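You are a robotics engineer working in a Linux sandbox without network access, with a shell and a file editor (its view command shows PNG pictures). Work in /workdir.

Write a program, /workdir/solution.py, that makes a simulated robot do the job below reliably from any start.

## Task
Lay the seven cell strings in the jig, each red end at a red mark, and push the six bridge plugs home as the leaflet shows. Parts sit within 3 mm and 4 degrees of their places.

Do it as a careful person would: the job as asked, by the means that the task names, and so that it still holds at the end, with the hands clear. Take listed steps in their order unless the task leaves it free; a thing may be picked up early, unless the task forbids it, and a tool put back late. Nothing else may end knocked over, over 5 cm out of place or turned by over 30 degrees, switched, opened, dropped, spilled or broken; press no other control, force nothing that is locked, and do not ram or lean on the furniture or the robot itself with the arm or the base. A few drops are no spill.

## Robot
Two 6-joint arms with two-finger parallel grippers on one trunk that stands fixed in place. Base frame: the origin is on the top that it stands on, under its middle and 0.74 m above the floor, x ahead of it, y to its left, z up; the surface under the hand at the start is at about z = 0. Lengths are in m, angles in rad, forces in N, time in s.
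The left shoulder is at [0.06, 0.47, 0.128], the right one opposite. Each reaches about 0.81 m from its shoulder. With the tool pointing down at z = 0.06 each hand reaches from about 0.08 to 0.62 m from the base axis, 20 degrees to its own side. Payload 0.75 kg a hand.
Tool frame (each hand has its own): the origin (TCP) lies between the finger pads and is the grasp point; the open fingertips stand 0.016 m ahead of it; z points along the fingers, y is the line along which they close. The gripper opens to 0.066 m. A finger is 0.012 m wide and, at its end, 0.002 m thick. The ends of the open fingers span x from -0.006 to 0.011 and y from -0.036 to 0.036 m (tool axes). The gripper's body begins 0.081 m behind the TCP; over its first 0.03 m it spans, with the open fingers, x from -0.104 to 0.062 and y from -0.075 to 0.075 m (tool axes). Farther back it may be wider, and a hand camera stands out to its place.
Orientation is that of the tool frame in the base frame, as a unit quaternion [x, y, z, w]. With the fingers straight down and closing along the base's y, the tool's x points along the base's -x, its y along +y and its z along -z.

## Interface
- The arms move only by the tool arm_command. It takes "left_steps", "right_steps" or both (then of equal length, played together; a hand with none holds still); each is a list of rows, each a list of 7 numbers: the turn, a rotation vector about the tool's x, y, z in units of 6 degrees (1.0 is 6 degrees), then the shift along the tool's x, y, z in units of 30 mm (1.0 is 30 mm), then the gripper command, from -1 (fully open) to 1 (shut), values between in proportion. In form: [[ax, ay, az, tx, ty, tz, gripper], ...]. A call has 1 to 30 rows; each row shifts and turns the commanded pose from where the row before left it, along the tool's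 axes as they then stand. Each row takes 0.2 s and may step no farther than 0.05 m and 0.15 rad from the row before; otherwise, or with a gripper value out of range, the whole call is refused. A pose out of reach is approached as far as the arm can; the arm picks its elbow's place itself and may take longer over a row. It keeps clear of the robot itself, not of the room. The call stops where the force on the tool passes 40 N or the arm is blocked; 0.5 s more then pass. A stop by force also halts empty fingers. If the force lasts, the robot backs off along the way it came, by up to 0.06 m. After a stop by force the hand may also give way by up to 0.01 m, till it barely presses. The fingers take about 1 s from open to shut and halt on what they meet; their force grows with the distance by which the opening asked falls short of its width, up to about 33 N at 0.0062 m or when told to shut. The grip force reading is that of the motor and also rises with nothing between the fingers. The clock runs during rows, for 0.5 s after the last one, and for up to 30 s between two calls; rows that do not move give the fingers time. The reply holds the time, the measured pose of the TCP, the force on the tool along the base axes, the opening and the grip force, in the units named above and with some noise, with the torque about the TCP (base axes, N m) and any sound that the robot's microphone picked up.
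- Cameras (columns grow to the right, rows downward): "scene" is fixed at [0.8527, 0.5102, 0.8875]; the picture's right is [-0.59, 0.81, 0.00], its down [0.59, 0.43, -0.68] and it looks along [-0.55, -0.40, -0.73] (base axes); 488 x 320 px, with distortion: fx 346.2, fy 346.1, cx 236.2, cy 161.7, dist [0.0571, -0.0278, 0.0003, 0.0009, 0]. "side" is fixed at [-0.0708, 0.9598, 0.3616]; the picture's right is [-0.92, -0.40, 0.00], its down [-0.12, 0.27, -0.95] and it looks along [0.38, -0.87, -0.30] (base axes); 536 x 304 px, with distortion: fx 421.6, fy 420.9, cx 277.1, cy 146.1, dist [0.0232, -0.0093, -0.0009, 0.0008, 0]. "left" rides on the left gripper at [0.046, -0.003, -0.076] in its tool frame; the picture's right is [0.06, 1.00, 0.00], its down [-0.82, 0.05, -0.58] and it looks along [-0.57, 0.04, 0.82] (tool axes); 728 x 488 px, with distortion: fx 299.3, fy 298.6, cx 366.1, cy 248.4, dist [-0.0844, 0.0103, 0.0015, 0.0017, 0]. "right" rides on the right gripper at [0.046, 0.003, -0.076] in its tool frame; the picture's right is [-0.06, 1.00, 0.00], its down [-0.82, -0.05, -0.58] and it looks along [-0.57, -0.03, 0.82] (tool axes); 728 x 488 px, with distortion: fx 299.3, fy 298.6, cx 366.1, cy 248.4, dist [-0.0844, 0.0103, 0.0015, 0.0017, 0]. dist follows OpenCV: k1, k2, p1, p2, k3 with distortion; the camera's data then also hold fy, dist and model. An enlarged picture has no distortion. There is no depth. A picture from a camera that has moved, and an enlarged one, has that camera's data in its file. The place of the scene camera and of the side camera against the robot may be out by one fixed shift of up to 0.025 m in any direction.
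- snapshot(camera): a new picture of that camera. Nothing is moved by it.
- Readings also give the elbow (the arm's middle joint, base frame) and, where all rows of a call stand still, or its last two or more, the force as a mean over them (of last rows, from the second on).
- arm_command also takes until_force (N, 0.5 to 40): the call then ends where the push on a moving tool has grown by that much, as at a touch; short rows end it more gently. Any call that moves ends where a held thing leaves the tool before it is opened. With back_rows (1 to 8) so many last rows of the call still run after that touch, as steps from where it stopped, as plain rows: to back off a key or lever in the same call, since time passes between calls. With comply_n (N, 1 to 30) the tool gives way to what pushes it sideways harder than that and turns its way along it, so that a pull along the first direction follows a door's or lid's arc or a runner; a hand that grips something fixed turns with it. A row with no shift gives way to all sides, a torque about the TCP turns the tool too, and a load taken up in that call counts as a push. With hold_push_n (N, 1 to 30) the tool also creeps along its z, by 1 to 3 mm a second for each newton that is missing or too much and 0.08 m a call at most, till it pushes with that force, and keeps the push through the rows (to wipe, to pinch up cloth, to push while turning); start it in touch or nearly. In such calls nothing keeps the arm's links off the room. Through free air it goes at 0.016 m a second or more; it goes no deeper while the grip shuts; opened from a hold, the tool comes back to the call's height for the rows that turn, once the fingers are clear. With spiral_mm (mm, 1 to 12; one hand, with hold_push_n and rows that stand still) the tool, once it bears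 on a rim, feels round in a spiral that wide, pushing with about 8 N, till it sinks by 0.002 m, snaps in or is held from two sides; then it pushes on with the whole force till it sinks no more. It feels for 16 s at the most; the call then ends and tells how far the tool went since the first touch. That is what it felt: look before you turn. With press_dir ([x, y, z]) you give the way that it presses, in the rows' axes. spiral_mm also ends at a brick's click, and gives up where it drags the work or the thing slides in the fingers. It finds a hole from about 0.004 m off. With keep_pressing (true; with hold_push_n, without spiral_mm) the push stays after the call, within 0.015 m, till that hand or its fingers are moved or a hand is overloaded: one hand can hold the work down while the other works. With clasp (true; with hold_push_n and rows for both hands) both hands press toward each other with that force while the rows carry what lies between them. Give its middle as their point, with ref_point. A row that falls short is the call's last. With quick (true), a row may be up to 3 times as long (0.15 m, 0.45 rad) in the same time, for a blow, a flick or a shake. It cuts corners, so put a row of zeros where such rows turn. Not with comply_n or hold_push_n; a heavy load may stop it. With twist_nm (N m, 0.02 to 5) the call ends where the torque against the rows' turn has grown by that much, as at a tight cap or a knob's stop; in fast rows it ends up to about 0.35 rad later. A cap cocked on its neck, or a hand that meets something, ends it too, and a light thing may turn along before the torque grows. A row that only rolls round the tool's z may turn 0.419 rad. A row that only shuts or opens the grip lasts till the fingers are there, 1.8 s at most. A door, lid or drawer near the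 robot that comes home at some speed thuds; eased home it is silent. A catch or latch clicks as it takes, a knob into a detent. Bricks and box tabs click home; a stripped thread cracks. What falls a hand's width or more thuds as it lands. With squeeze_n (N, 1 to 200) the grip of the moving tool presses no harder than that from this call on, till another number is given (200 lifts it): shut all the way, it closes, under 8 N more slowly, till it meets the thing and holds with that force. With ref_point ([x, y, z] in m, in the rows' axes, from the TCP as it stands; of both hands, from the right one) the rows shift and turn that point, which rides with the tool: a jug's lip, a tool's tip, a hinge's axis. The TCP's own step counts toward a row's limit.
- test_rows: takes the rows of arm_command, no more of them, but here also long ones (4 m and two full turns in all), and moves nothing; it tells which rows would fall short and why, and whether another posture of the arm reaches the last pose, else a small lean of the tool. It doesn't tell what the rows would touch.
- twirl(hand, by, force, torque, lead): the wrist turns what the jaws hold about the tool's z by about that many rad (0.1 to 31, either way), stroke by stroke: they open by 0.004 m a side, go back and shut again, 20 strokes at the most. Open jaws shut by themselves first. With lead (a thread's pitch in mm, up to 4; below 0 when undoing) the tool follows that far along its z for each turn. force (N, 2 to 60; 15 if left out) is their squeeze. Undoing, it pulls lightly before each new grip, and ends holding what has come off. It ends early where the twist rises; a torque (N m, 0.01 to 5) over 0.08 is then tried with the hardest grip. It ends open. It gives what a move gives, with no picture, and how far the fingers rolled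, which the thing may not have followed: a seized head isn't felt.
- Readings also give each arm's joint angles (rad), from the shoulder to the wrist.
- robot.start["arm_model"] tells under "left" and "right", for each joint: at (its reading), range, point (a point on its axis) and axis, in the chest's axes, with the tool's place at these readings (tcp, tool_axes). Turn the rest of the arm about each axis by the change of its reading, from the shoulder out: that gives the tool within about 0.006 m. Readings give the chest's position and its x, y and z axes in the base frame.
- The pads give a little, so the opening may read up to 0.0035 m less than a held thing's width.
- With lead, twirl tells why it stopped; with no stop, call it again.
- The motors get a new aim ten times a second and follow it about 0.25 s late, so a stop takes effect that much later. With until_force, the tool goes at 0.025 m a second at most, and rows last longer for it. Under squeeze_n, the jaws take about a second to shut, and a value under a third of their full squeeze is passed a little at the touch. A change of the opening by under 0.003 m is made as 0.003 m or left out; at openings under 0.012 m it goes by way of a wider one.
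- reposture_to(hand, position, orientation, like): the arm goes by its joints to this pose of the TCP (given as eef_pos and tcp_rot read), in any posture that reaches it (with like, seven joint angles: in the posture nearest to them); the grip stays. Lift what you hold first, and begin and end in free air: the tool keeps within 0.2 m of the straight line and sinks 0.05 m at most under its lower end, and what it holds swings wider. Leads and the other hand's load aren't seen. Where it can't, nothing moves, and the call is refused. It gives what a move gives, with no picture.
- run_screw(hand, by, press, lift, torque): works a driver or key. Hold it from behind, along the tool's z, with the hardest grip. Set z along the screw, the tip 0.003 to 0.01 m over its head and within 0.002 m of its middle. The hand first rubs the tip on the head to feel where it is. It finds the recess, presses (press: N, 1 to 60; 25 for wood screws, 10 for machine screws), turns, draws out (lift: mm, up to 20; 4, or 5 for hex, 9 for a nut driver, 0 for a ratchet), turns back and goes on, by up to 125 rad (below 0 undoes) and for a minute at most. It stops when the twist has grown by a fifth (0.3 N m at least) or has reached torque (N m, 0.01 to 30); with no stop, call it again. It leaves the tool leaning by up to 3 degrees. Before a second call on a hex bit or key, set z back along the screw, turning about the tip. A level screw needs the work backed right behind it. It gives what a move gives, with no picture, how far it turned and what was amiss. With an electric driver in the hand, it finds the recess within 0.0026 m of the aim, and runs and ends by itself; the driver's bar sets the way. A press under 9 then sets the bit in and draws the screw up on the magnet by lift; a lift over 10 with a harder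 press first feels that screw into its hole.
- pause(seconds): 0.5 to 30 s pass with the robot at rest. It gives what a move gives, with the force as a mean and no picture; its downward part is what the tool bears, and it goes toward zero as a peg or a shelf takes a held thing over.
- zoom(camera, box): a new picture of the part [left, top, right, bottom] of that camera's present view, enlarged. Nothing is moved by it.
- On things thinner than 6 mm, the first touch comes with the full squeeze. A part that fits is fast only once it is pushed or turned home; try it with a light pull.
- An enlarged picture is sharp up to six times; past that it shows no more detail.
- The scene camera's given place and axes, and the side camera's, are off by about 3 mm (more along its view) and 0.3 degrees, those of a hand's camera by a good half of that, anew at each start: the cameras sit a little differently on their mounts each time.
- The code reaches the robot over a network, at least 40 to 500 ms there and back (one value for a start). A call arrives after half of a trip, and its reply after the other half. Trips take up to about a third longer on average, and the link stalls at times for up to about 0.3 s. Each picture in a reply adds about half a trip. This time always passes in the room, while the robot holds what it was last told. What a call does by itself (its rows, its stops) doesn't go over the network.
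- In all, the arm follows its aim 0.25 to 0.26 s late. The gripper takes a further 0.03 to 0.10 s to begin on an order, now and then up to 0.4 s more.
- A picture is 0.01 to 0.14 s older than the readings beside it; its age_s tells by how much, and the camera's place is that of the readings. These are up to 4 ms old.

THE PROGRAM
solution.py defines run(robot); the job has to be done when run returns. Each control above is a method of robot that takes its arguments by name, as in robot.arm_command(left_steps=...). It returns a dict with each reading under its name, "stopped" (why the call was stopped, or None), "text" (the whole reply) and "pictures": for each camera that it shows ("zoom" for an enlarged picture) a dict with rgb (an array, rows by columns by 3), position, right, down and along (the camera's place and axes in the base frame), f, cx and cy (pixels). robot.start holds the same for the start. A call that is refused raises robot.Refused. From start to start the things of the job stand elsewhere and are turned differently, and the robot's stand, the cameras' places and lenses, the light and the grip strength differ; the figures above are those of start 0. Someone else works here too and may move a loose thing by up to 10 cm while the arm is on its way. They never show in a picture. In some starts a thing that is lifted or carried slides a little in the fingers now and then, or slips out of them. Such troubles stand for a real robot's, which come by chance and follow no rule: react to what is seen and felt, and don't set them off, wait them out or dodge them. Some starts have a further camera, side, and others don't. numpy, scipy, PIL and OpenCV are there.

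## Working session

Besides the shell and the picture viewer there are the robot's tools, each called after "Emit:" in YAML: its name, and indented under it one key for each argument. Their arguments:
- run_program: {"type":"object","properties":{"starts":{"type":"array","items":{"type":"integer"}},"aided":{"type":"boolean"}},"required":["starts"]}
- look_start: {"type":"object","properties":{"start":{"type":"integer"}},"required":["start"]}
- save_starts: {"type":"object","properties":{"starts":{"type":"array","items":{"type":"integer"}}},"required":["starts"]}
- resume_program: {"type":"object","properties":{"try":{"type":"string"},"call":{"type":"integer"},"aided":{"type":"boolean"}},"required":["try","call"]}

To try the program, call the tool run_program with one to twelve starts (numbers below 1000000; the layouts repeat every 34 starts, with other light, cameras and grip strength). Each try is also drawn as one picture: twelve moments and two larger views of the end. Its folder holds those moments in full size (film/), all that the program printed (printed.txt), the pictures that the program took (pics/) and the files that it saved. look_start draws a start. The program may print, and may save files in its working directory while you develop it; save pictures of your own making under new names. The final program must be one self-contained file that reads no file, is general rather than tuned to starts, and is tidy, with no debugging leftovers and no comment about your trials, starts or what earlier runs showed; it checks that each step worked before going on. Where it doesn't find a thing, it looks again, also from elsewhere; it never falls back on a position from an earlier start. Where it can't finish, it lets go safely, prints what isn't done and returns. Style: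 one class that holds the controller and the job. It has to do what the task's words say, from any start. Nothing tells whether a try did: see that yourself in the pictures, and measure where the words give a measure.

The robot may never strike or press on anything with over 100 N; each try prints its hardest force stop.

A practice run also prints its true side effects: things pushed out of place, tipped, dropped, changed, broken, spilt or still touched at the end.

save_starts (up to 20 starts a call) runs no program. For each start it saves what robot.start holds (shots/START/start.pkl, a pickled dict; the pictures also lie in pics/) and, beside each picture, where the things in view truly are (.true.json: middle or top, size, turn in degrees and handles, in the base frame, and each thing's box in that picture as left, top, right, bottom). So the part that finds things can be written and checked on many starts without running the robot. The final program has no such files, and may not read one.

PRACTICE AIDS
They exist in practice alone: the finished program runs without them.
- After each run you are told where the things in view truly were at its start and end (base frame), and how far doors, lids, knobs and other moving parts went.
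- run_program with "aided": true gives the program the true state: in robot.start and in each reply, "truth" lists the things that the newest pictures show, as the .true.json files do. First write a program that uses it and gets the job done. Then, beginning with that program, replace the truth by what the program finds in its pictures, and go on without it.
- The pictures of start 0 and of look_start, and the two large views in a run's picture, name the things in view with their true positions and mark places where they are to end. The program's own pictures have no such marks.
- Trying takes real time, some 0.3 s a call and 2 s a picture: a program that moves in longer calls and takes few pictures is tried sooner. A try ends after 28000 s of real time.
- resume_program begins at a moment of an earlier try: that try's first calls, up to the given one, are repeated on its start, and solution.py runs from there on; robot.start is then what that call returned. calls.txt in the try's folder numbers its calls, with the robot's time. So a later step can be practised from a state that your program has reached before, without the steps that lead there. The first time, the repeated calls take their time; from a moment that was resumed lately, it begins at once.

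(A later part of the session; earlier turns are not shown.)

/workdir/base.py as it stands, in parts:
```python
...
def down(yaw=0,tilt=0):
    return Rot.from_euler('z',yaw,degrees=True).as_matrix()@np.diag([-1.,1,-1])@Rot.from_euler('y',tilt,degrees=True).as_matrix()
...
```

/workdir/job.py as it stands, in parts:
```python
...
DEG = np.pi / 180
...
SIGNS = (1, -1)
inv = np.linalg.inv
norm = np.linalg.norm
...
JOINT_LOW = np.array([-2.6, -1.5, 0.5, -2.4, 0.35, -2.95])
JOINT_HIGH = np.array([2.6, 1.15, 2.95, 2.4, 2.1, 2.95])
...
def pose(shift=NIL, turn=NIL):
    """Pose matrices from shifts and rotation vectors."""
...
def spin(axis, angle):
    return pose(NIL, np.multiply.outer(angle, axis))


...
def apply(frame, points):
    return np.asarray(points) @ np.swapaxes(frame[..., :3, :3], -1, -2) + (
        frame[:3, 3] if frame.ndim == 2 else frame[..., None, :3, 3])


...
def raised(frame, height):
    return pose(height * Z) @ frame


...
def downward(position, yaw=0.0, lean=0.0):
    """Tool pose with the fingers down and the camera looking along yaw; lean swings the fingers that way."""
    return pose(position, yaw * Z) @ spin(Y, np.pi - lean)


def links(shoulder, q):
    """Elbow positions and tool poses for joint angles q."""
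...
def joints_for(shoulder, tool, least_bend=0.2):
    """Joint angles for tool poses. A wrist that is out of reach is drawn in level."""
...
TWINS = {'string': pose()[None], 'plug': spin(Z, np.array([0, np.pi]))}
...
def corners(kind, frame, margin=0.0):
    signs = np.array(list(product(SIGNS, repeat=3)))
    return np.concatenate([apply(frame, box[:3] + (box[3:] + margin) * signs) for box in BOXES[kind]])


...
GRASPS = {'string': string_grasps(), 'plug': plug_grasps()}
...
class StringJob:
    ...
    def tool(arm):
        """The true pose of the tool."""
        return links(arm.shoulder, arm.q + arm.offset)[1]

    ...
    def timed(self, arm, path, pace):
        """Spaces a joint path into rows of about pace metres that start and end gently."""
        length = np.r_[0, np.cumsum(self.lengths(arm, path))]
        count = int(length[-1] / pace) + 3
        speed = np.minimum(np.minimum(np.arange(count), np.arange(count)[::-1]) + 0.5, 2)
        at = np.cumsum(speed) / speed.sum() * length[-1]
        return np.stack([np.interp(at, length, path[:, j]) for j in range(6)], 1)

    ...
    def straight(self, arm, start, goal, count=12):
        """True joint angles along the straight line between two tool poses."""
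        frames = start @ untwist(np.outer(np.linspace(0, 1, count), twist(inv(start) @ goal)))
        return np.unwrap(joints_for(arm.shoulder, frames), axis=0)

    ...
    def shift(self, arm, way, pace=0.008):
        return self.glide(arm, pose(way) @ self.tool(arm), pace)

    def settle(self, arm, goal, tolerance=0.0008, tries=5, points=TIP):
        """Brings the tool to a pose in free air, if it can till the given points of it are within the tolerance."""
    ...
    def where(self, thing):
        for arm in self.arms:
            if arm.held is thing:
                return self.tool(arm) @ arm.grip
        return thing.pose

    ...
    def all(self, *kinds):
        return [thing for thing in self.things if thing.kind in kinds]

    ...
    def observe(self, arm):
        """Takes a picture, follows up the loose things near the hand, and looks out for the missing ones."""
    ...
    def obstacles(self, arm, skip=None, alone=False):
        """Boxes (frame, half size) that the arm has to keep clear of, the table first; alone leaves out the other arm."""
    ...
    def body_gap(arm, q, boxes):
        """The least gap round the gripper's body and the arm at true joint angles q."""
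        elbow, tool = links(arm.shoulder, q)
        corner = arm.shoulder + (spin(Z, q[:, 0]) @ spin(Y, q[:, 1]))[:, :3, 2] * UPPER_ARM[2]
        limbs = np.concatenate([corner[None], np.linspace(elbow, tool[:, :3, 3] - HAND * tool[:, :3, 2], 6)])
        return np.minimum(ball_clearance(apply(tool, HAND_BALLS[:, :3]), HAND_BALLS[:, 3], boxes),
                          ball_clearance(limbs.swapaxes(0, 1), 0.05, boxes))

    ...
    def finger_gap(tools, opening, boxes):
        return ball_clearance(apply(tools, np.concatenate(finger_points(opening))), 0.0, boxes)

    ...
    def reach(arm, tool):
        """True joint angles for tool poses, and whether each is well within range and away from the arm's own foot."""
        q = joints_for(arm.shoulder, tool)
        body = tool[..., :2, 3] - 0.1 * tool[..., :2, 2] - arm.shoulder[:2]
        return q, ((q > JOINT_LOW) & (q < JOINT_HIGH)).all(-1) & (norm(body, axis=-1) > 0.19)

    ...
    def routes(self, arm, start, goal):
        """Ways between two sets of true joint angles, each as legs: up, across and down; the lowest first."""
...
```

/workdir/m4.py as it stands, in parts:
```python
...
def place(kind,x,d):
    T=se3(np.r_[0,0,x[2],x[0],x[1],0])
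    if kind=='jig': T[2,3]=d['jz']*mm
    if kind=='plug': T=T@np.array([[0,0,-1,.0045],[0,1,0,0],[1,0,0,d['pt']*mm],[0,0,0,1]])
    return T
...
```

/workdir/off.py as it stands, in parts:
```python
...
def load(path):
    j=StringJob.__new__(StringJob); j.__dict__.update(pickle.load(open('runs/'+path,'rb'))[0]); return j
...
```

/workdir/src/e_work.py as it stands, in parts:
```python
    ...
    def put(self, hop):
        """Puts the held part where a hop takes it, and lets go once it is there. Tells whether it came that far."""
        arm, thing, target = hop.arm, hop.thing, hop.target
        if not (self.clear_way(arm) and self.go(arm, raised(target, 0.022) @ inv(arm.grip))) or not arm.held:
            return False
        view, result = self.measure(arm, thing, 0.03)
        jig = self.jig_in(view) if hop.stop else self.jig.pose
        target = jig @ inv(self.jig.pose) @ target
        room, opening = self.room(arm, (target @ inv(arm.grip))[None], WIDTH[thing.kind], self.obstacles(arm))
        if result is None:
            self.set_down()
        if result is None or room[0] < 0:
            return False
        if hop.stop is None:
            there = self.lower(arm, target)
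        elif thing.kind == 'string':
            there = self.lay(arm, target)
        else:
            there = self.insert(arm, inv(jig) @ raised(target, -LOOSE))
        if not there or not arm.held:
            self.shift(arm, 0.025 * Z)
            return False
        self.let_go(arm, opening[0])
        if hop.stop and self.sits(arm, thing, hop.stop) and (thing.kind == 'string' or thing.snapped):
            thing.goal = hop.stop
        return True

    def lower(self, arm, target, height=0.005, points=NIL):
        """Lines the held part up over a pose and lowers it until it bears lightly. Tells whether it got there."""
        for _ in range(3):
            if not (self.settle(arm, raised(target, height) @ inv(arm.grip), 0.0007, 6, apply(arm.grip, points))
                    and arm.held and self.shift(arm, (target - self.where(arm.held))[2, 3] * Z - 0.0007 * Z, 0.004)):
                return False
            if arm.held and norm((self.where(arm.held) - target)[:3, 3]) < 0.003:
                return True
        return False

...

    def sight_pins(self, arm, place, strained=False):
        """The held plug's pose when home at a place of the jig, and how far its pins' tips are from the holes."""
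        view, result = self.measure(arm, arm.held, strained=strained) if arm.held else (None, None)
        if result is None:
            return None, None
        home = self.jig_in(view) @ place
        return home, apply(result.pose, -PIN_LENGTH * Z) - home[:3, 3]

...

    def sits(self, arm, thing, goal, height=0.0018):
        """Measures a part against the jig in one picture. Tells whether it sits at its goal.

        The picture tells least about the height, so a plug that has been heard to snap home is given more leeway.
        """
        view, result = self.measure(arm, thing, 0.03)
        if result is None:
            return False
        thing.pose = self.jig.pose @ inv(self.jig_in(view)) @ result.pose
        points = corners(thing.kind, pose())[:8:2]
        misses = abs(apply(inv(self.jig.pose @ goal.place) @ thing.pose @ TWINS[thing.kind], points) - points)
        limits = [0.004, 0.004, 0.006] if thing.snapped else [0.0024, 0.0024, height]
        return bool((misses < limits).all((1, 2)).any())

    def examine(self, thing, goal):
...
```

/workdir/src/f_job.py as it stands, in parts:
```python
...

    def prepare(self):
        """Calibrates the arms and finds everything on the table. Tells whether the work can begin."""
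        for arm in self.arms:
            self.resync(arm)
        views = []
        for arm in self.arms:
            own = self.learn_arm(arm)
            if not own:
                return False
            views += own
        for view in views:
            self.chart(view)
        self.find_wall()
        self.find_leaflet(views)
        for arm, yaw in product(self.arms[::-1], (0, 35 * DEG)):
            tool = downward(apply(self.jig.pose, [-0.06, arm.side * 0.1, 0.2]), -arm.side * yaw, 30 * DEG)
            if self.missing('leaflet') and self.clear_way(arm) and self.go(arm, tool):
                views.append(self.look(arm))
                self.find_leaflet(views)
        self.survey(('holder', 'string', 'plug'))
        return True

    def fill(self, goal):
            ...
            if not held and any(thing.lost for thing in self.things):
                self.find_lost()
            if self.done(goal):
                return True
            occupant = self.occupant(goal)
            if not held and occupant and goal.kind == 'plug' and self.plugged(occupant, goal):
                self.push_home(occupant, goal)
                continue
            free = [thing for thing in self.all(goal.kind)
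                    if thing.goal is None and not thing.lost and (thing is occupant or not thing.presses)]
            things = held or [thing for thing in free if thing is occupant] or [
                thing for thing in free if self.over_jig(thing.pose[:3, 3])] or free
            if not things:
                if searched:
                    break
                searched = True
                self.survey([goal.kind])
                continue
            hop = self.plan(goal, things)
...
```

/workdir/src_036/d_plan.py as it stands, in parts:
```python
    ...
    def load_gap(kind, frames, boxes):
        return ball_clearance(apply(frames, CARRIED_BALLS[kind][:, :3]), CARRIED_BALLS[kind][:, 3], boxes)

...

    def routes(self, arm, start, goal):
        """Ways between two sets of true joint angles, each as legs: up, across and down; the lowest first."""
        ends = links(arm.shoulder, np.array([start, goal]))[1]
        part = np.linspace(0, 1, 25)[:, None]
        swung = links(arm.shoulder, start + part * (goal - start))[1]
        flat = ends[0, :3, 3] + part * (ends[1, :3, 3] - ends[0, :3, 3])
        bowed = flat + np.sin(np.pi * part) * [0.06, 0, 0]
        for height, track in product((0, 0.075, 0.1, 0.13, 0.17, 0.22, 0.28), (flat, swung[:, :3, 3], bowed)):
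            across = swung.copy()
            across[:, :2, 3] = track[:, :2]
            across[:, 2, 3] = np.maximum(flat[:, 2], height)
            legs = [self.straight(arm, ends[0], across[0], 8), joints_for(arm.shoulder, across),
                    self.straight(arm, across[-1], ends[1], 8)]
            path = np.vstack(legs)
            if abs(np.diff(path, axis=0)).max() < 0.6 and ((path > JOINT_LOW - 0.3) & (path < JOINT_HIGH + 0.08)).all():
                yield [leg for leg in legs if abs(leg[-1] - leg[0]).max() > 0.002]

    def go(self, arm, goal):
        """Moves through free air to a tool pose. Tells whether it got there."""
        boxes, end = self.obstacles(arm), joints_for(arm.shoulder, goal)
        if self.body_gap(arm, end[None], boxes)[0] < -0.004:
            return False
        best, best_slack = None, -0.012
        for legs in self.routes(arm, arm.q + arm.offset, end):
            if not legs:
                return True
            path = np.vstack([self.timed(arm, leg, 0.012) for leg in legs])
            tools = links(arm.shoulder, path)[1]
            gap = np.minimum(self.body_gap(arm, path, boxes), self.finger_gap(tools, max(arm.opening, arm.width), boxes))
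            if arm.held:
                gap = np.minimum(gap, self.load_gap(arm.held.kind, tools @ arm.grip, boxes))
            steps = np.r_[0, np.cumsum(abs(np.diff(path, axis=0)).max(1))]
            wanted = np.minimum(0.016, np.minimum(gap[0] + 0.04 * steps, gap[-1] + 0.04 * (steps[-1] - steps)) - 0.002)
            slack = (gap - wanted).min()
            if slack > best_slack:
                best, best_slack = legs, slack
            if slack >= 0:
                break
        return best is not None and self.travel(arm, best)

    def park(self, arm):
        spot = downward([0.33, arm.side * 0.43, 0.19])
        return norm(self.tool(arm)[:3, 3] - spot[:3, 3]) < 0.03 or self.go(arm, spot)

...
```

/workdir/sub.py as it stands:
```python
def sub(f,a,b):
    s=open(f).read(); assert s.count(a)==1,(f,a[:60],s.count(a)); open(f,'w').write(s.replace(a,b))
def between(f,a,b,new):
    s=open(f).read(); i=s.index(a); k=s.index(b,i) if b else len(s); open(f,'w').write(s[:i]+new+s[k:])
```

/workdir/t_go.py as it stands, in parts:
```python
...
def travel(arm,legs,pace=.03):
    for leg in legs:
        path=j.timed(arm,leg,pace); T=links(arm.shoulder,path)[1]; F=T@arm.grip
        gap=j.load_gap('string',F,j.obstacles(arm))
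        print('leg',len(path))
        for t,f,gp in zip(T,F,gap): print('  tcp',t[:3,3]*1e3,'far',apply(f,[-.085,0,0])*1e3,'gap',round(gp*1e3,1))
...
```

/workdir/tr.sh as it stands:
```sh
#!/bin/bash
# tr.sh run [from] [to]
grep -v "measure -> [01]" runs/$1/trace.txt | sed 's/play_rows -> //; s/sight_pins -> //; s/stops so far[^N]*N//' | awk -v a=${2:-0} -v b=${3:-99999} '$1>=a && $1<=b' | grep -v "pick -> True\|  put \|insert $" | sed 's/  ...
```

```bash
cd /workdir && grep -h "go -> FAILED" runs/036_start29/trace.txt runs/039_start17/trace.txt runs/039_start8/trace.txt; cat > t_go2.py <<'E'
from off import *
np.set_printoptions(precision=2)
def why(j,arm,goal):
    boxes,end=j.obstacles(arm),joints_for(arm.shoulder,goal)
    print('start',arm.q+arm.offset,'end',end,'end gap',j.body_gap(arm,end[None],boxes))
    n=0
    for legs in j.routes(arm,arm.q+arm.offset,end):
        n+=1
        path=np.vstack([j.timed(arm,leg,.012) for leg in legs]); tools=links(arm.shoulder,path)[1]
        b=j.body_gap(arm,path,boxes); f=j.finger_gap(tools,max(arm.opening,arm.width),boxes)
        k=np.minimum(b,f).argmin(); print('  route zmax',tools[:,2,3].max().round(3),'body',b.min().round(3),'fing',f.min().round(3),'at',tools[k,:3,3],k,len(path))
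    print(n,'routes')
if __name__=='__main__':
    run='039_start27'; j=load(run+'/state.pkl'); G=pickle.load(open(f'runs/{run}/glides.pkl','rb'))
    g=[g for g in G if g['t']<832][-1]; a=j.right; a.q=g['q1']; a.opening=0; a.width=.03
    for lean in (-35,):
        gr=[gr for gr,c in GRASPS['plug'] if abs(np.degrees(np.arctan2(gr[0,2],-gr[2,2]))-lean)<1][0]
        for w in TWINS['plug']:
            goal=raised(j.jig.pose@j.goals[9].place@w,.031)@gr; print(goal[:3,3],j.reach(a,goal)); why(j,a,goal)
    print(j.all('leaflet')[0].pose)
E
python3 t_go2.py
```

```text
 478.4   go -> FAILED left [335.7  33.7 206.9] [339.1  31.4 209. ]
 568.7    go -> FAILED right [ 542.8 -165.8  101.4] [451.4  61.8  76.5]
 912.5    go -> FAILED right [ 677.8 -266.9   52.3] [ 179.6 -114.4   39.3]
[0.38 0.06 0.08] (array([0.89, 1.19, 0.2 , 0.54, 2.1 , 1.09]), np.False_)
start [ 0.49  0.66  1.23 -0.04  1.95 -0.05] end [0.89 1.19 0.2  0.54 2.1  1.09] end gap [0.]
  route zmax 0.081 body -0.031 fing 0.016 at [ 0.39 -0.23  0.08] 6 33
  route zmax 0.081 body -0.043 fing 0.015 at [ 0.39 -0.1   0.08] 17 29
  route zmax 0.081 body -0.044 fing 0.002 at [ 0.39 -0.08  0.08] 19 30
  route zmax 0.081 body -0.031 fing 0.016 at [ 0.39 -0.23  0.08] 6 33
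  route zmax 0.081 body -0.043 fing 0.015 at [ 0.39 -0.1   0.08] 17 29
  route zmax 0.081 body -0.044 fing 0.002 at [ 0.39 -0.08  0.08] 19 30
6 routes
[0.35 0.06 0.08] (array([ 1.25,  0.85,  0.86, -0.61,  1.28, -1.75]), np.True_)
start [ 0.49  0.66  1.23 -0.04  1.95 -0.05] end [ 1.25  0.85  0.86 -0.61  1.28 -1.75] end gap [0.03]
  route zmax 0.081 body -0.026 fing 0.014 at [ 0.4  -0.26  0.08] 6 64
  route zmax 0.081 body -0.034 fing 0.011 at [ 0.42 -0.26  0.08] 8 64
  route zmax 0.081 body -0.041 fing -0.002 at [ 0.42 -0.25  0.08] 8 64
  route zmax 0.081 body -0.026 fing 0.014 at [ 0.4  -0.26  0.08] 6 64
  route zmax 0.081 body -0.034 fing 0.011 at [ 0.42 -0.26  0.08] 8 64
  route zmax 0.081 body -0.041 fing -0.002 at [ 0.42 -0.25  0.08] 8 64
  route zmax 0.1 body -0.02 fing 0.015 at [ 0.4  -0.26  0.1 ] 10 72
  route zmax 0.1 body -0.025 fing 0.015 at [ 0.41 -0.26  0.1 ] 11 72
  route zmax 0.1 body -0.034 fing 0.007 at [ 0.42 -0.25  0.1 ] 11 72
  route zmax 0.13 body -0.011 fing 0.015 at [ 0.4  -0.26  0.13] 12 78
  route zmax 0.13 body -0.016 fing 0.015 at [ 0.41 -0.27  0.13] 13 78
  route zmax 0.13 body -0.023 fing 0.015 at [ 0.42 -0.26  0.13] 13 78
12 routes
[[ 0.89 -0.06  0.45  0.42]
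 [ 0.05  1.    0.03  0.03]
 [-0.45 -0.    0.89  0.  ]
 [ 0.    0.    0.    1.  ]]
```

```bash
cd /workdir && cat > t_go3.py <<'E'
from t_go2 import *
run='039_start25'; j=load(run+'/state.pkl'); a=j.left
print(j.tool(a), a.q+a.offset, JOINT_LOW, JOINT_HIGH)
why(j,a,downward([0.33,0.43,0.19]))
why(j,a,downward([0.457,0.063,0.094]))
print(j.all('leaflet')[0].pose)
E
python3 t_go3.py; ./tr.sh 039_start25 | grep -n -B3 -A3 "go -> FAILED left \[70" | head -80
```

```text
[[-1.    0.    0.    0.33]
 [ 0.    1.    0.    0.43]
 [-0.    0.   -1.    0.19]
 [ 0.    0.    0.    1.  ]] [-0.15 -0.28  1.99  0.    1.43 -0.14] [-2.6  -1.5   0.5  -2.4   0.35 -2.95] [2.6  1.15 2.95 2.4  2.1  2.95]
start [-0.15 -0.28  1.99  0.    1.43 -0.14] end [-0.15 -0.27  1.99  0.    1.43 -0.15] end gap [0.03]
  route zmax 0.191 body 0.03 fing 0.03 at [0.33 0.43 0.19] 0 3
  route zmax 0.191 body 0.03 fing 0.03 at [0.33 0.43 0.19] 0 3
  route zmax 0.191 body 0.03 fing 0.03 at [0.33 0.43 0.19] 0 13
  route zmax 0.191 body 0.03 fing 0.03 at [0.33 0.43 0.19] 0 3
  route zmax 0.191 body 0.03 fing 0.03 at [0.33 0.43 0.19] 0 3
  route zmax 0.191 body 0.03 fing 0.03 at [0.33 0.43 0.19] 0 13
  route zmax 0.191 body 0.03 fing 0.03 at [0.33 0.43 0.19] 0 3
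  route zmax 0.191 body 0.03 fing 0.03 at [0.33 0.43 0.19] 0 3
  route zmax 0.191 body 0.03 fing 0.03 at [0.33 0.43 0.19] 0 13
  route zmax 0.191 body 0.03 fing 0.03 at [0.33 0.43 0.19] 0 3
  route zmax 0.191 body 0.03 fing 0.03 at [0.33 0.43 0.19] 0 3
  route zmax 0.191 body 0.03 fing 0.03 at [0.33 0.43 0.19] 0 13
  route zmax 0.191 body 0.03 fing 0.03 at [0.33 0.43 0.19] 0 3
  route zmax 0.191 body 0.03 fing 0.03 at [0.33 0.43 0.19] 0 3
  route zmax 0.191 body 0.03 fing 0.03 at [0.33 0.43 0.19] 0 13
  route zmax 0.22 body 0.03 fing 0.03 at [0.33 0.43 0.19] 0 13
  route zmax 0.22 body 0.03 fing 0.03 at [0.33 0.43 0.19] 0 13
  route zmax 0.22 body 0.03 fing 0.03 at [0.33 0.43 0.19] 0 23
  route zmax 0.28 body 0.03 fing 0.03 at [0.33 0.43 0.19] 0 23
  route zmax 0.28 body 0.03 fing 0.03 at [0.33 0.43 0.19] 0 23
  route zmax 0.28 body 0.03 fing 0.03 at [0.33 0.43 0.19] 0 33
21 routes
start [-0.15 -0.28  1.99  0.    1.43 -0.14] end [-0.8   0.88  0.62  0.    1.64 -0.8 ] end gap [0.03]
  route zmax 0.19 body 0.03 fing 0.03 at [0.33 0.43 0.19] 0 39
  route zmax 0.19 body 0.03 fing 0.03 at [0.33 0.43 0.19] 0 38
  route zmax 0.19 body 0.03 fing 0.03 at [0.33 0.43 0.19] 0 38
  route zmax 0.19 body 0.03 fing 0.03 at [0.33 0.43 0.19] 0 39
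  route zmax 0.19 body 0.03 fing 0.03 at [0.33 0.43 0.19] 0 38
  route zmax 0.19 body 0.03 fing 0.03 at [0.33 0.43 0.19] 0 38
  route zmax 0.19 body 0.03 fing 0.03 at [0.33 0.43 0.19] 0 42
  route zmax 0.19 body 0.03 fing 0.03 at [0.33 0.43 0.19] 0 42
  route zmax 0.19 body 0.03 fing 0.03 at [0.33 0.43 0.19] 0 42
  route zmax 0.19 body 0.03 fing 0.03 at [0.33 0.43 0.19] 0 49
  route zmax 0.19 body 0.03 fing 0.03 at [0.33 0.43 0.19] 0 47
  route zmax 0.19 body 0.03 fing 0.03 at [0.33 0.43 0.19] 0 47
  route zmax 0.19 body 0.03 fing 0.03 at [0.33 0.43 0.19] 0 55
  route zmax 0.19 body 0.03 fing 0.03 at [0.33 0.43 0.19] 0 54
  route zmax 0.19 body 0.03 fing 0.03 at [0.33 0.43 0.19] 0 54
15 routes
[[ 0.88  0.06  0.47  0.53]
 [-0.05  1.   -0.04  0.18]
 [-0.47  0.01  0.88  0.  ]
 [ 0.    0.    0.    1.  ]]
154-1808.2 go -> FAILED left [650.2 517.3 157.1] [409.7 266.9 137.1]
155-1941.8 fill -> FAILED
156-1941.8 inspect 
157:1941.8 go -> FAILED left [706.2 486.8 93.8] [325.8 64.9 201.8]
158-1949.1 sits -> True [ 0.7 0.5 -0.3 0.5 0. -0. ]
159-1949.1 sits -> True [-0.3 0.4 -0.4 0.1 0.1 -0. ]
160-1949.1 sits -> True [ 0.2 0.5 -0.8 0.2 -0.3 -0.2]
--
165-1954.0 survey ['string']
166-2416.8 fill -> FAILED
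167-2416.8 inspect 
168:2416.8 go -> FAILED left [706.3 488.6 94.6] [325.8 64.9 201.8]
169-2427.1 sits -> True [ 0.6 0.1 -0.8 0.4 0.4 -0.3]
170-2427.1 sits -> True [-0.3 0.4 -0.5 0.1 0.1 -0. ]
171-2427.1 sits -> True [ 0.1 0.5 -0.7 0.1 -0.3 -0.2]
--
231-3108.1 insert -> True
232-3116.7 sits -> False [-1. -1.1 10.3 -1. 1.6 -0.3]
233-3116.7 push_home 
234:3126.3 go -> FAILED left [708.5 490.5 91.9] [457. 63.4 93.7]
235-3126.3 push_home 
236:3126.3 go -> FAILED left [708.5 490.5 91.9] [467.6 63.5 94.2]
237-3126.3 push_home 
238:3126.3 go -> FAILED left [708.5 490.5 91.9] [457. 63.4 93.7]
239-3126.3 push_home 
240:3126.3 go -> FAILED left [708.5 490.5 91.9] [467.6 63.5 94.2]
241-3126.3 push_home 
242:3126.3 go -> FAILED left [708.5 490.5 91.9] [457. 63.4 93.7]
243-3126.3 push_home 
244:3126.3 go -> FAILED left [708.5 490.5 91.9] [467.6 63.5 94.2]
245-3126.3 push_home 
246:3126.3 go -> FAILED left [708.5 490.5 91.9] [457. 63.4 93.7]
247-3126.3 push_home 
248:3126.3 go -> FAILED left [708.5 490.5 91.9] [467.6 63.5 94.2]
249-3126.3 push_home 
250:3126.3 go -> FAILED left [708.5 490.5 91.9] [458.4 63.4 93.6]
251-3126.3 push_home 
252:3126.3 go -> FAILED left [708.5 490.5 91.9] [463.4 63.4 95.5]
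253-3126.3 push_home 
254:3126.3 go -> FAILED left [708.5 490.5 91.9] [457. 63.4 93.7]
255-3126.3 push_home 
256:3126.3 go -> FAILED left [708.5 490.5 91.9] [467.6 63.5 94.2]
257-3126.3 push_home 
258:3126.3 go -> FAILED left [708.5 490.5 91.9] [458.4 63.4 93.6]
259-3126.3 push_home 
260:3126.3 go -> FAILED left [708.5 490.5 91.9] [463.4 63.4 95.5]
261-3126.3 push_home 
262:3126.3 go -> FAILED left [708.5 490.5 91.9] [457. 63.4 93.7]
263-3126.3 push_home 
264:3126.3 go -> FAILED left [708.5 490.5 91.9] [467.6 63.5 94.2]
265-3126.3 push_home 
266:3126.3 go -> FAILED left [708.5 490.5 91.9] [458.4 63.4 93.6]
267-3126.3 push_home 
268:3126.3 go -> FAILED left [708.5 490.5 91.9] [463.4 63.4 95.5]
269-3126.3 fill -> FAILED
270-3126.3 fill == bridge plug 4
271-3126.3 pick right [ 462.9 -319.6 22. ] > [ 253.5 -161.6 32.4] lean 20 cost 0.00 bridge plug 4
--
327-3397.0 insert -> True
328-3404.2 sits -> False [-0. -0.1 7.2 1.2 2.5 0.1]
329-3404.2 push_home 
330:3413.8 go -> FAILED left [708.5 490.5 91.9] [257.4 17.9 90.5]
331-3413.8 push_home 
332-3426.6 press right lean 0.2
333-3428.3 f 3 tip [-0.6 -0.1 -2.4] rot [0. 0. 0.] F 9.1 
--
336-3433.3 f 12 tip [-1. -0.5 -7.8] rot [-0.1 0. -0.1] F 15.1 SNAP 
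337-3438.4 sits -> True [-0. -0.2 -0.3 0. 0.4 -0. ]
338-3438.4 inspect 
339:3443.6 go -> FAILED left [708.5 490.5 91.9] [325.8 64.9 201.8]
340-3447.9 sits -> True [ 0.6 1. -0.6 3.3 -0.4 2.2]
341-3447.9 sits -> True [ 0.6 0.1 -0.8 0.5 0.4 -0.3]
342-3447.9 sits -> True [-0.3 0.4 -0.4 0.2 0.1 -0. ]
--
380-4297.8 go -> FAILED right [ 649.3 -253.2 113.9] [ 646.2 -252.8 121.6]
381-4395.8 fill -> FAILED
382-4395.8 inspect 
383:4395.8 go -> FAILED left [706.8 485.5 97.5] [325.8 64.9 201.8]
384-4400.9 sits -> True [ 0.5 1. -0.5 3.2 -0.3 1.9]
385-4400.9 sits -> True [ 0.6 -0.1 -1. 0.4 0.5 -0.4]
```

```bash
cd /workdir && ./tr.sh 039_start23 | grep -v "settle\| f [0-9]\|press " | cut -c1-130 | sed -n 22,200p
```

```text
 280.9 lay -> [-0.9 -0.3 2.1 -0.5 -0.6 0.3]
 286.8 sits -> True [ 0.5 -0.2 -1.5 -0. 0.2 0.3]
 286.8 fill == the string of lane 3
 286.8 pick right [ 232.7 -272.7 0. ] > [358.1 -96.4 19.6] lean -0 cost 0.17 the string of lane 3
 326.9 lower -> [-1.1 -1. 0.8 -0.3 0. -0.1]
 332.0 lay -> [-0.3 -0.4 2.7 -0.5 1.2 -0.4]
 337.8 sits -> True [-0.3 -0.3 -0.9 0.1 0.1 -0.1]
 337.8 fill == the string of lane 5
 337.8 pick left [272.2 321.7 0. ] > [358.9 -6.4 19.6] lean -0 cost 0.17 the string of lane 5
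 393.4 lower -> [ 0.3 -1.2 0.4 -0.4 -0.5 0.1]
 395.1 lay -> [ 0. 0.3 3.3 -0.2 0.8 -0.1]
 400.8 sits -> True [-0.6 0.5 -0.7 -0.1 0.1 -0. ]
 400.8 fill == the string of lane 7
 400.8 pick left [283.2 254.6 0. ] > [359.7 83.6 19.6] lean -0 cost 0.17 the string of lane 7
 435.1 lower -> [ 1.2 -0.2 0.4 -0.1 0.1 0.1]
 435.1 lay -> [-0.2 -0.2 2.2 -0.1 1.3 0.1]
 440.8 sits -> True [-0.3 0.5 -0.5 -0.1 0. -0.1]
 440.8 fill == the string of lane 2
 440.8 pick right [ 332.3 -476.2 0. ] > [ 357.7 -141.4 19.6] lean -0 cost 0.17 the string of lane 2
 484.2 lower -> [-1.9 -0.1 0.7 -0.2 -0.1 0.5]
 486.0 lay -> [ 0.1 -0. 2.6 -0.2 1.1 0.5]
 491.7 sits -> False [-1.4 0.5 -1.2 -0.1 0.4 0.2]
 491.7 pick right [ 356.3 -140.9 18.4] > [ 357.7 -141.4 19.6] lean 0 cost 0.48 the string of lane 2
 521.6 lower -> [-0.3 0.4 1.5 0.1 -0.1 -0.3]
 523.3 lay -> [-0.2 0.4 4.4 0.1 -1.3 -0.5]
 529.4 sits -> True [ 0.9 -0.1 -1. -0. -0.2 -0.5]
 529.4 fill == the string of lane 4
 529.4 pick left [222.8 192.4 0. ] > [358.5 -51.4 19.6] lean 0 cost 0.25 the string of lane 4
 561.5 F [ 0.9 -0.5 0.2] stopped in row 16 (left hand): the held thing left the tool; the commanded pose is now the measured one
 562.7 go -> FAILED left [275.3 -29.1 98.6] [287.7 -50.8 63.5]
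 562.7 find_lost string[346.5 -29.9 74.5]
 562.7 survey {'string'}
 572.9 go -> FAILED right [329.7 -48.8 241.3] [327.6 -50.9 243.2]
 575.9 add -> string [317.3 25. 27.4] z [0. 0. 1.]
 575.9 pick right [317.3 25. 27.4] > [358.5 -51.4 19.6] lean 0 cost 0.17 the string of lane 4
 617.9 lower -> [0.9 1.3 0.8 0. 0. 0.3]
 623.0 lay -> [ 0.3 0.9 3.1 0.2 -1.3 -0. ]
 628.8 sits -> True [-0.1 0.6 -1.1 -0.1 -0.3 -0.1]
 628.8 fill == the string of lane 6
 628.8 pick left [309.3 426.7 0. ] > [359.3 38.6 19.6] lean 0 cost 0.17 the string of lane 6
 636.5 add -> string [403.7 424.4 0. ] z [0. 0. 1.]
 636.5 pick -> False w 0.034
 636.5 pick left [403.7 424.4 0. ] > [359.3 38.6 19.6] lean 0 cost 0.17 the string of lane 6
 679.5 lower -> [ 1.2 0.2 0.8 0.3 -0.1 0.1]
 681.3 lay -> [-0.9 -0.5 1.9 0.1 -1. 0.2]
 687.0 sits -> True [-0.6 -0.7 -0.5 0. -0.1 0. ]
 687.0 inspect 
 690.9 sits -> True [-0.3 0.8 -0.4 -0. 0.2 0.1]
 690.9 sits -> True [-0.2 0.6 -0.8 -0.1 0.3 0. ]
 690.9 sits -> True [-0.9 0.9 0.1 0.1 0.2 -0.2]
 690.9 sits -> True [-0.8 -0.6 -0.1 0.1 0.1 0.1]
 701.4 sits -> True [-0.1 -0.2 -1.4 0.1 0.7 0.4]
 701.4 sits -> True [ 0.2 -0.5 -0.5 -0.1 0.1 -0.2]
 701.4 sits -> True [ 0.3 0.2 -0.7 0.4 -0.3 -0.5]
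 701.4 fill == bridge plug 1
 701.4 pick right [ 519.6 -431.1 22. ] > [ 461.9 -119.8 33.6] lean 20 cost 0.00 bridge plug 1
 726.9 [-2.4 -1.1 12.7] rot [0.1 0.3 0.7] jig zoom 0.99 78 [0.2 0.1 1.7]
 737.7 [-0.3 0.7 2.1] rot [-0.6 0.2 0.1] jig zoom 0.97 70 [-0.1 0.1 1.6]
 743.3 [ 2.3 -0.3 -0.2] rot [-0.3 -0.4 -0.6] jig zoom 0.93 63 [-0.2 0.1 1.5]
 746.2 [ 1.2 -1.4 2.3] rot [ 0. -0.2 0.1] jig zoom 0.99 67 [-0.1 0.1 1.5]
 755.6 [ 0.2 -1. 0.2] rot [-0.1 0.1 0.2] jig zoom 0.98 65 [0.1 0.2 1.5]
 765.0 [0.9 1.3 5. ] rot [-0.1 0.2 -0.3] jig zoom 1.00 76 [ 0.1 -0. 1.6]
 774.4 [-0.1 0.5 4.5] rot [ 0.3 -0.4 -0.4] jig zoom 0.99 73 [ 0.1 -0. 1.5]
 779.9 [ 0.1 0.3 -4.2] rot [ 0.7 -0.1 0.4] jig zoom 0.92 58 [ 0. -0.1 1.6]
 785.6 [ 0.3 -0.1 -8.7] rot [ 1.3 -0.1 -0.3] jig zoom 1.00 50 [-0.2 0.1 1.6]
 785.6 insert -> True
 792.6 sits -> False [-0.5 -0.4 7.8 0.7 -1.2 -0.4]
 792.6 push_home 
 814.3 sits -> True [-0.6 -0.1 1.3 -0.3 0.2 -0.2]
 814.3 fill == bridge plug 2
 814.3 pick right [ 425.3 -390.9 14.6] > [462.7 -29.8 33.6] lean -42 cost 0.69 bridge plug 2
 844.9 [-2.4 -0.7 13.7] rot [-0.3 0.5 -0.2] jig wide 1.00 24 [1.4 1. 2.2]
 856.5 [-0.2 0.5 -0.2] rot [-0.1 -0.3 -0.3] jig wide 1.00 25 [1.2 0.8 2.6]
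 862.5 [-0.6 0.4 -4.2] rot [-1. -1. -0.4] jig wide 1.00 19 [1.2 0.9 2.2]
 870.6 [-0.5 1.1 -7.1] rot [-3.8 -0.3 -1. ] jig wide 0.94 15 [1.2 0.9 2.2]
 870.6 insert -> True
 878.2 sits -> False [-0.9 0.4 10.1 3.9 0.3 0.3]
 878.2 push_home 
 920.9 sits -> True [-0.9 0.4 2.2 1.3 -0.1 0.3]
 920.9 fill == bridge plug 3
 920.9 pick right [ 585.5 -303.7 13.1] > [463.5 60.2 33.6] lean -50 cost 1.76 bridge plug 3
 952.7 [-4.5 -0.7 10.5] rot [-0.2 1.4 0.9] jig wide 0.88 14 [2.2 1.8 2.9]
 964.4 [-0.8 0.2 0.1] rot [-0. 0.1 0.3] jig wide 0.86 19 [2.5 2.3 3. ]
 970.3 [-1. 0.3 -7. ] rot [-0.5 -2.5 0.2] jig wide 0.00 0 [2.5 2.3 3. ]
 975.2 [-1.1 0.2 -7.6] rot [-1.8 -3.2 0.1] jig wide 0.00 0 [2.5 2.3 3. ]
 975.2 insert -> True
 982.6 sits -> False [-1. -0.6 9.2 -0.9 0.9 -0.3]
 982.6 push_home 
1023.7 sits -> True [-0.7 0.6 1.7 0.1 -0.4 0. ]
1023.7 fill == bridge plug 4
1023.7 pick right [ 392.7 -466.3 6.1] > [ 253.6 -163. 33.6] lean -50 cost 0.68 bridge plug 4
1064.1 [-1.8 1. 16.5] rot [-2.5 1.1 0.7] jig wide 0.94 48 [1. 1.4 1.2]
1075.7 [-0.6 0.9 3.6] rot [-0.2 -0.1 0.4] jig wide 0.89 33 [0.8 1.3 0.7]
1080.6 [-0.4 -0.4 2.5] rot [ 0.2 -0.2 -0.1] jig wide 0.86 31 [0.9 1.3 0.4]
1086.9 [-0.1 1.4 -2.6] rot [-0.6 0.3 -0.4] jig wide 0.86 25 [0.9 1.4 0.8]
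1095.1 [ 0.3 0.6 -4.9] rot [-0.3 8.6 -0.1] jig wide 0.90 27 [0.8 1. 0.5]
1095.1 insert -> True
1102.8 sits -> False [ 1.1 -0.2 14.6 -0.1 6.5 -0.1]
1102.8 push_home 
1140.1 sits -> True [-0.9 -0.8 3.2 -2.5 0. -0.7]
1140.1 fill == bridge plug 5
1140.1 pick right [ 419.5 -269.3 6.3] > [254.4 -73. 33.6] lean -60 cost 2.17 bridge plug 5
1187.8 lower -> [ 2.4 -0.2 -0.9 0.5 -0. 0.4]
1193.5 pick right [ 180.2 -112.1 8.4] > [254.4 -73. 33.6] lean -42 cost 0.52 bridge plug 5
1225.2 [ 0.7 -1. 15.6] rot [ 0.8 1. -0. ] jig wide 1.00 28 [0.5 1.7 3.2]
1236.8 [-0.8 -1. 0.6] rot [-0.4 0.1 0. ] jig wide 0.96 25 [0.7 1.7 2.1]
1246.7 [-0.5 -0.5 3.1] rot [-0.1 0. 0.1] jig wide 0.96 23 [0.5 1.7 1.8]
1252.8 [-0.8 -0.7 0.5] rot [0.8 0.3 0.5] jig wide 0.95 19 [0.6 1.7 2. ]
1256.5 [-1.6 -1.9 5.5] rot [0.6 0.3 0.9] jig wide 1.00 26 [0.7 1.4 1.7]
1266.5 [ 0.8 -0. 2.7] rot [ 0. -0.1 -0.2] jig wide 0.93 25 [0.7 1.4 1.6]
1276.4 [-0.5 0. 2.8] rot [-0.3 -0.1 -0. ] jig wide 0.96 23 [0.5 1.6 1.8]
1282.6 [ 0.3 0.8 -3.9] rot [ 0.3 -0.4 0.2] jig wide 0.92 22 [0.8 1.6 1.9]
1287.3 [ 0.6 0.2 -7.4] rot [-0.7 -2. 1.1] jig wide 0.86 19 [0.7 1.9 1.9]
1287.3 insert -> True
1295.0 sits -> False [ 0.3 1.1 10.9 -0.3 -1.7 -0.2]
1295.0 push_home 
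1328.7 sits -> True [-0.9 -0.7 3. -2.5 -0.3 -0.7]
1328.7 fill == bridge plug 6
1328.7 pick right [ 596.3 -226.8 6. ] > [143.5 46.5 6. ] lean 110 cost 3.06 None
1385.8 lower -> [-4.3 -1.7 1.7 0.3 -0.5 -0.4]
1426.2 lower -> [-3.3 2.1 2.3 -0.1 -0.5 0.4]
1459.1 lower -> [-4.9 1.3 1.5 0.1 -0.6 0.3]
1488.6 lower -> [-4.4 -0.3 0.1 -0.4 0.1 -0.1]
1523.3 lower -> [-4.1 0.9 2.4 0. -0.5 0.5]
1559.0 lower -> [-2.4 -0. 0.4 0.2 -0.4 0. ]
1565.0 pick right [180. -91.6 8.4] > [255.2 17. 33.6] lean -50 cost 0.55 bridge plug 6
1601.0 [-0.6 -4.8 11.4] rot [-0.8 0.4 -0.1] jig wide 0.81 22 [2.2 2.2 2.3]
1612.4 [-0.6 1.8 3.8] rot [-1.6 0.1 0.3] jig wide 0.89 24 [2.2 2. 2.3]
1622.6 [-0.1 0.4 3. ] rot [-0.7 -0.2 0.3] jig wide 0.85 22 [2.2 2.1 2.3]
1628.8 [ 2.1 -0.5 1.5] rot [-0.9 0.1 -0.5] jig wide 0.86 24 [2.1 2.2 2.3]
1632.3 [ 1.9 -1.2 4.6] rot [-0.3 0.1 -0.8] jig wide 0.79 23 [2.3 2.2 2.1]
1642.4 [-0.7 1.4 2.7] rot [-0.7 -0.2 0.5] jig wide 0.83 20 [2.5 2.2 2.2]
1652.5 [ 0.2 -0.4 2. ] rot [0.1 0.2 0. ] jig wide 0.77 20 [2.3 2.2 2.2]
1658.7 [1.2 0.4 0.9] rot [-0.5 -0.2 -0.8] jig wide 0.92 23 [2.4 1.1 3.1]
1662.4 [ 1.2 -1.1 5.7] rot [-0.1 -0.3 -1. ] jig wide 0.83 24 [2.4 2.2 2.3]
1672.4 [0.3 0.6 2.6] rot [-0.4 0.4 0.1] jig wide 0.81 22 [2.3 2.1 2.3]
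1678.6 [-0.3 1.8 -1.6] rot [-1.5 -0.4 0.1] jig wide 0.90 18 [2.2 2.4 2. ]
1687.0 [-0.1 0.6 -4.1] rot [-1.8 0.9 -1.3] jig wide 0.93 14 [2.2 2.4 2. ]
1687.0 insert -> True
1694.6 sits -> False [ 0. -0. 12.6 1.1 -10.6 0.2]
1694.6 pick left [255.2 17. 37.3] > [255.2 17. 33.6] lean 20 cost 0.00 bridge plug 6
1737.2 [-1. 1.5 14.6] rot [-0.1 0.3 -0.4] jig zoom 0.97 74 [ 0.9 -1.3 0.1]
1745.7 [ 0.5 -1.5 1.6] rot [-0.4 0.3 0.1] jig zoom 0.97 70 [0.4 0. 0.2]
1755.0 [-0.8 0.6 2.1] rot [0.2 0.4 0.1] jig zoom 0.97 70 [0.6 0.2 0.1]
1764.4 [-0.6 0.7 2.8] rot [0.6 0.1 0.4] jig zoom 0.99 71 [0.6 0. 0. ]
1769.9 [-0.3 0.1 -3.3] rot [-0.5 0.3 0.5] jig zoom 0.97 65 [0.7 0.1 0.2]
1777.3 [-0.5 0.5 -6.9] rot [-1. -0.4 1.4] jig zoom 1.00 51 [0.6 0.2 0.2]
1777.3 insert -> True
1784.3 sits -> False [-0.7 0.9 8.9 -0.7 -0. -0.1]
1784.3 push_home 
1814.7 sits -> True [-0.6 0.7 1.7 0. -0.1 -0.1]
1814.7 inspect 
1818.8 sits -> True [-1. 0.7 1.9 0. -0.2 -0.3]
1818.8 sits -> True [-0.3 0.8 -0.5 -0. 0.2 0.1]
1818.8 sits -> True [-0.2 0.5 -0.8 -0.1 0.3 0. ]
1818.8 sits -> True [-0.8 0.6 -0.3 0. -0.1 -0. ]
1818.8 sits -> True [ 1.1 2.3 3.2 1. -1.3 -0.2]
1818.8 sits -> True [-2.7 1.1 4.1 -0.3 -1.4 -0.2]
1818.8 sits -> True [-0.8 -0.6 -0.1 0.2 0.1 0.1]
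1831.3 sits -> True [-0. -0.4 -1.6 0.1 0.8 0.4]
1831.3 sits -> True [ 0.3 -0.7 -0.4 -0.1 0.1 -0.1]
1831.3 sits -> False [ 2.1 -2.3 6.9 -0.2 -0.7 -0. ]
1831.3 sits -> True [-1.1 0.5 2. 2.2 -0.5 1.1]
1831.3 sits -> True [ 0.2 0.4 -0.8 0.5 -0.3 -0.5]
1831.3 sits -> True [ 1.5 -0.7 2.8 -1.1 -1.3 0.8]
1831.3 examine bridge plug 5
1838.6 sits -> True [-0.2 -0.1 -0.1 0.2 0.6 -0.1]
```

```bash
cd /workdir && cp -r src src_039 && cat > ed.py <<'E'
from sub import *
between('src/d_plan.py','    def routes(self','    def park(self','''    def routes(self, arm, start, goal):
        """Ways between two sets of true joint angles, each as legs: up, across and down; the lowest first."""
        ends = links(arm.shoulder, np.array([start, goal]))[1]
        part = np.linspace(0, 1, 25)[:, None]
        swung = links(arm.shoulder, start + part * (goal - start))[1]
        flat = ends[0, :3, 3] + part * (ends[1, :3, 3] - ends[0, :3, 3])
        tracks = [flat, swung[:, :3, 3]] + [flat + np.sin(np.pi * part) * side * 0.06 * X for side in SIGNS]
        for height, track in product((0, 0.075, 0.1, 0.13, 0.17, 0.22, 0.28), tracks):
            across = swung.copy()
            across[:, :2, 3] = track[:, :2]
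            across[:, 2, 3] = np.maximum(flat[:, 2], height)
            legs = [self.straight(arm, ends[0], across[0], 8), joints_for(arm.shoulder, across),
                    self.straight(arm, across[-1], ends[1], 8)]
            path = np.vstack(legs)
            within = ((path > JOINT_LOW - 0.3) & (path < JOINT_HIGH + 0.08)).all()
            if within and abs(np.diff(path, axis=0)).max() < 0.6:
                yield [leg for leg in legs if abs(leg[-1] - leg[0]).max() > 0.002]

    def path_gap(self, arm, path, boxes):
        """The least gap round the arm, its fingers and its load at each place of a path of true joint angles."""
        tools = links(arm.shoulder, path)[1]
        gap = np.minimum(self.body_gap(arm, path, boxes), self.finger_gap(tools, max(arm.opening, arm.width), boxes))
        return np.minimum(gap, self.load_gap(arm.held.kind, tools @ arm.grip, boxes)) if arm.held else gap

    def best_route(self, arm, start, goal, boxes):
        """How much the roomiest route lacks of the wanted gap, which tapers to the gaps at its ends, and its legs."""
        least, best = np.inf, []
        for legs in self.routes(arm, start, goal):
            if not legs:
                return 0, []
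            path = np.vstack([self.timed(arm, leg, 0.012) for leg in legs])
            gap = self.path_gap(arm, path, boxes)
            gone = np.r_[0, np.cumsum(abs(np.diff(path, axis=0)).max(1))]
            wide, tight = ((np.minimum(gap[0] + rise * gone, gap[-1] + rise * (gone[-1] - gone)).clip(None, most)
                            - 0.002 - gap).clip(0) for most, rise in ((0.03, 0.08), (0.016, 0.04)))
            lack = (wide ** 2 + 4 * tight ** 2).sum()
            if tight.max() < 0.012 and lack < least:
                least, best = lack, legs
            if least < 2e-5:
                break
        return least, best

    def go(self, arm, goal):
        """Moves through free air to a tool pose, by a detour if that is much roomier. Tells whether it got there."""
        boxes, start, end = self.obstacles(arm), arm.q + arm.offset, joints_for(arm.shoulder, goal)
        if self.body_gap(arm, end[None], boxes)[0] < -0.004:
            return False
        lack, legs = self.best_route(arm, start, end, boxes)
        for x, y, z in ((0.27, 0.2, 0.15), (0.33, 0.43, 0.19), (0.2, 0.05, 0.15)):
            via = joints_for(arm.shoulder, downward([x, arm.side * y, z]))
            if lack > 0.003 and self.path_gap(arm, via[None], boxes)[0] > 0.02:
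                first, second = self.best_route(arm, start, via, boxes), self.best_route(arm, via, end, boxes)
                if first[0] + second[0] < 0.7 * lack:
                    lack, legs = first[0] + second[0], first[1] + second[1]
        return lack < np.inf and (not legs or self.travel(arm, legs))

''')
between('src/e_work.py','    def lower(self','    def sight_pins','''    def lower(self, arm, target):
        """Lowers the held part until it bears lightly at the height of a pose. Gives how far it is from that pose."""
        if arm.held and self.shift(arm, ((target - self.where(arm.held))[2, 3] - 0.0007) * Z, 0.004) and arm.held:
            return (self.where(arm.held) - target)[:3, 3]
        return np.full(3, np.inf)

    def rest(self, arm, target):
        """Sets the held part on the table, about at a pose. Tells whether it came down."""
        self.settle(arm, raised(target, 0.006) @ inv(arm.grip), 0.0015, 4)
        return any(self.lower(arm, target)[2] < 0.003 for _ in range(2))

    def lay(self, arm, target):
        """Sets the string's held end into its lane first, a little short of the rail, and slides it back to it."""
        end = np.sign(inv(arm.grip)[0, 3])
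        pivot = pose(0.085 * end * X)
        entry = target @ pose(-0.0015 * end * X) @ pivot @ spin(Y, 1.2 * DEG * end) @ inv(pivot)
        points = apply(arm.grip, np.outer([0.08, -0.03], end * X))
        for _ in range(3):
            if not (arm.held and self.settle(arm, raised(entry, 0.008) @ inv(arm.grip), 0.0007, 6, points)):
                return False
            if norm(self.lower(arm, entry)) < 0.003:
                break
        else:
            return False
        for more in (0.0005, 0.001, 0.002):
            short = -end * (inv(target) @ self.tool(arm) @ arm.grip)[0, 3]
            if short > 0.0004:
                self.shift(arm, (short + more) * end * target[:3, 0])
        return True

''')
sub('src/e_work.py','there = self.lower(arm, target)','there = self.rest(arm, target)')
sub('src/e_work.py','''                    self.lower(arm, target)
            self.let_go''','''                    self.rest(arm, target)
            self.let_go''')
sub('src/e_work.py','''            self.shift(arm, 0.025 * Z)
            return False
''','''            self.shift(arm, 0.025 * Z)
            self.observe(arm)
            return False
''')
sub('src/e_work.py','''        points = corners(thing.kind, pose())[:8:2]
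        misses = abs(apply(inv(self.jig.pose @ goal.place) @ thing.pose @ TWINS[thing.kind], points) - points)
        limits = [0.004, 0.004, 0.006] if thing.snapped else [0.0024, 0.0024, height]
        return bool((misses < limits).all((1, 2)).any())
''','''        return self.within(thing, goal, [0.004, 0.004, 0.006] if thing.snapped else [0.0024, 0.0024, height])
''')
sub('src/e_work.py','''    def sits(self''','''    def within(self, thing, goal, limits):
        """Whether a part's corners are within limits of where a goal wants them."""
        points = corners(thing.kind, pose())[:8:2]
        misses = abs(apply(inv(self.jig.pose @ goal.place) @ thing.pose @ TWINS[thing.kind], points) - points)
        return bool((misses < limits).all((1, 2)).any())

    def sits(self''')
sub('src/f_job.py','''            free = [thing for thing in self.all(goal.kind)
                    if thing.goal is None and not thing.lost and (thing is occupant or not thing.presses)]
''','''            free = [thing for thing in self.all(goal.kind) if thing is occupant or self.spare(thing)]
''')
sub('src/f_job.py','''    def prepare(self):''','''    def spare(self, thing):
        """Whether a part is at hand and free for any goal."""
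        placed = any(self.within(thing, goal, 0.004) for goal in self.goals if goal.kind == thing.kind)
        return not (thing.lost or thing.goal or thing.presses or placed)

    def prepare(self):''')
E
python3 ed.py && ./build.sh trace && python3 t_go.py 2>&1 | tail -60
```

```text
0.9509803921568627
leg 4
  tcp [ 366.6 -563.6   62.8] far [ 330.5 -410.9   41.1] gap 30.0
  tcp [ 366.6 -563.6   78.7] far [ 330.5 -410.9   57. ] gap 30.0
  tcp [ 366.6 -563.6   94.7] far [ 330.5 -410.9   73. ] gap 30.0
  tcp [ 366.5 -563.6  100. ] far [ 330.5 -410.9   78.3] gap 30.0
leg 18
  tcp [ 364.7 -556.7  100. ] far [ 325.4 -404.8   78.3] gap 30.0
  tcp [ 358.8 -536.4  100. ] far [ 309.8 -387.3   78.3] gap 30.0
  tcp [ 351.1 -509.2  100. ] far [ 289.5 -364.9   78.2] gap 30.0
  tcp [ 344.7 -481.6  100. ] far [ 270.8 -343.2   78.2] gap 30.0
  tcp [ 339.4 -453.9  100. ] far [ 253.7 -322.5   78.2] gap 30.0
  tcp [ 336.  -425.8  100. ] far [ 238.9 -302.6   78.1] gap 30.0
  tcp [ 334.8 -397.6  100. ] far [ 227.2 -283.5   78.1] gap 30.0
  tcp [ 335.8 -369.4  100. ] far [ 218.4 -265.3   78.1] gap 30.0
  tcp [ 339.7 -341.4  100. ] far [ 213.7 -248.1   78.1] gap 30.0
  tcp [ 345.7 -313.8  100. ] far [ 212.  -231.8   78. ] gap 30.0
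  tcp [ 354.2 -286.8  100.1] far [ 214.  -216.5   78. ] gap 30.0
  tcp [ 364.3 -260.4  100. ] far [ 218.7 -202.    78. ] gap 30.0
  tcp [ 376.1 -234.7  100.1] far [ 226.3 -188.3   78. ] gap 30.0
  tcp [ 388.7 -209.4  100. ] far [ 235.7 -175.1   77.9] gap 30.0
  tcp [ 402.5 -184.6  100.1] far [ 247.3 -162.4   77.9] gap 30.0
  tcp [ 416.4 -160.4  100.1] far [ 259.9 -150.1   77.9] gap 30.0
  tcp [ 426.2 -143.8  100.1] far [ 269.4 -141.7   77.9] gap 30.0
  tcp [ 429.2 -138.5  100. ] far [ 272.4 -139.    77.8] gap 30.0
leg 4
  tcp [ 429.2 -138.5   95.3] far [ 272.4 -139.    73.1] gap 30.0
  tcp [ 429.2 -138.5   81.3] far [ 272.4 -139.    59.1] gap 25.8
  tcp [ 429.2 -138.5   67.3] far [ 272.4 -139.    45. ] gap 17.3
  tcp [ 429.2 -138.5   62.6] far [ 272.4 -139.    40.4] gap 16.1
```

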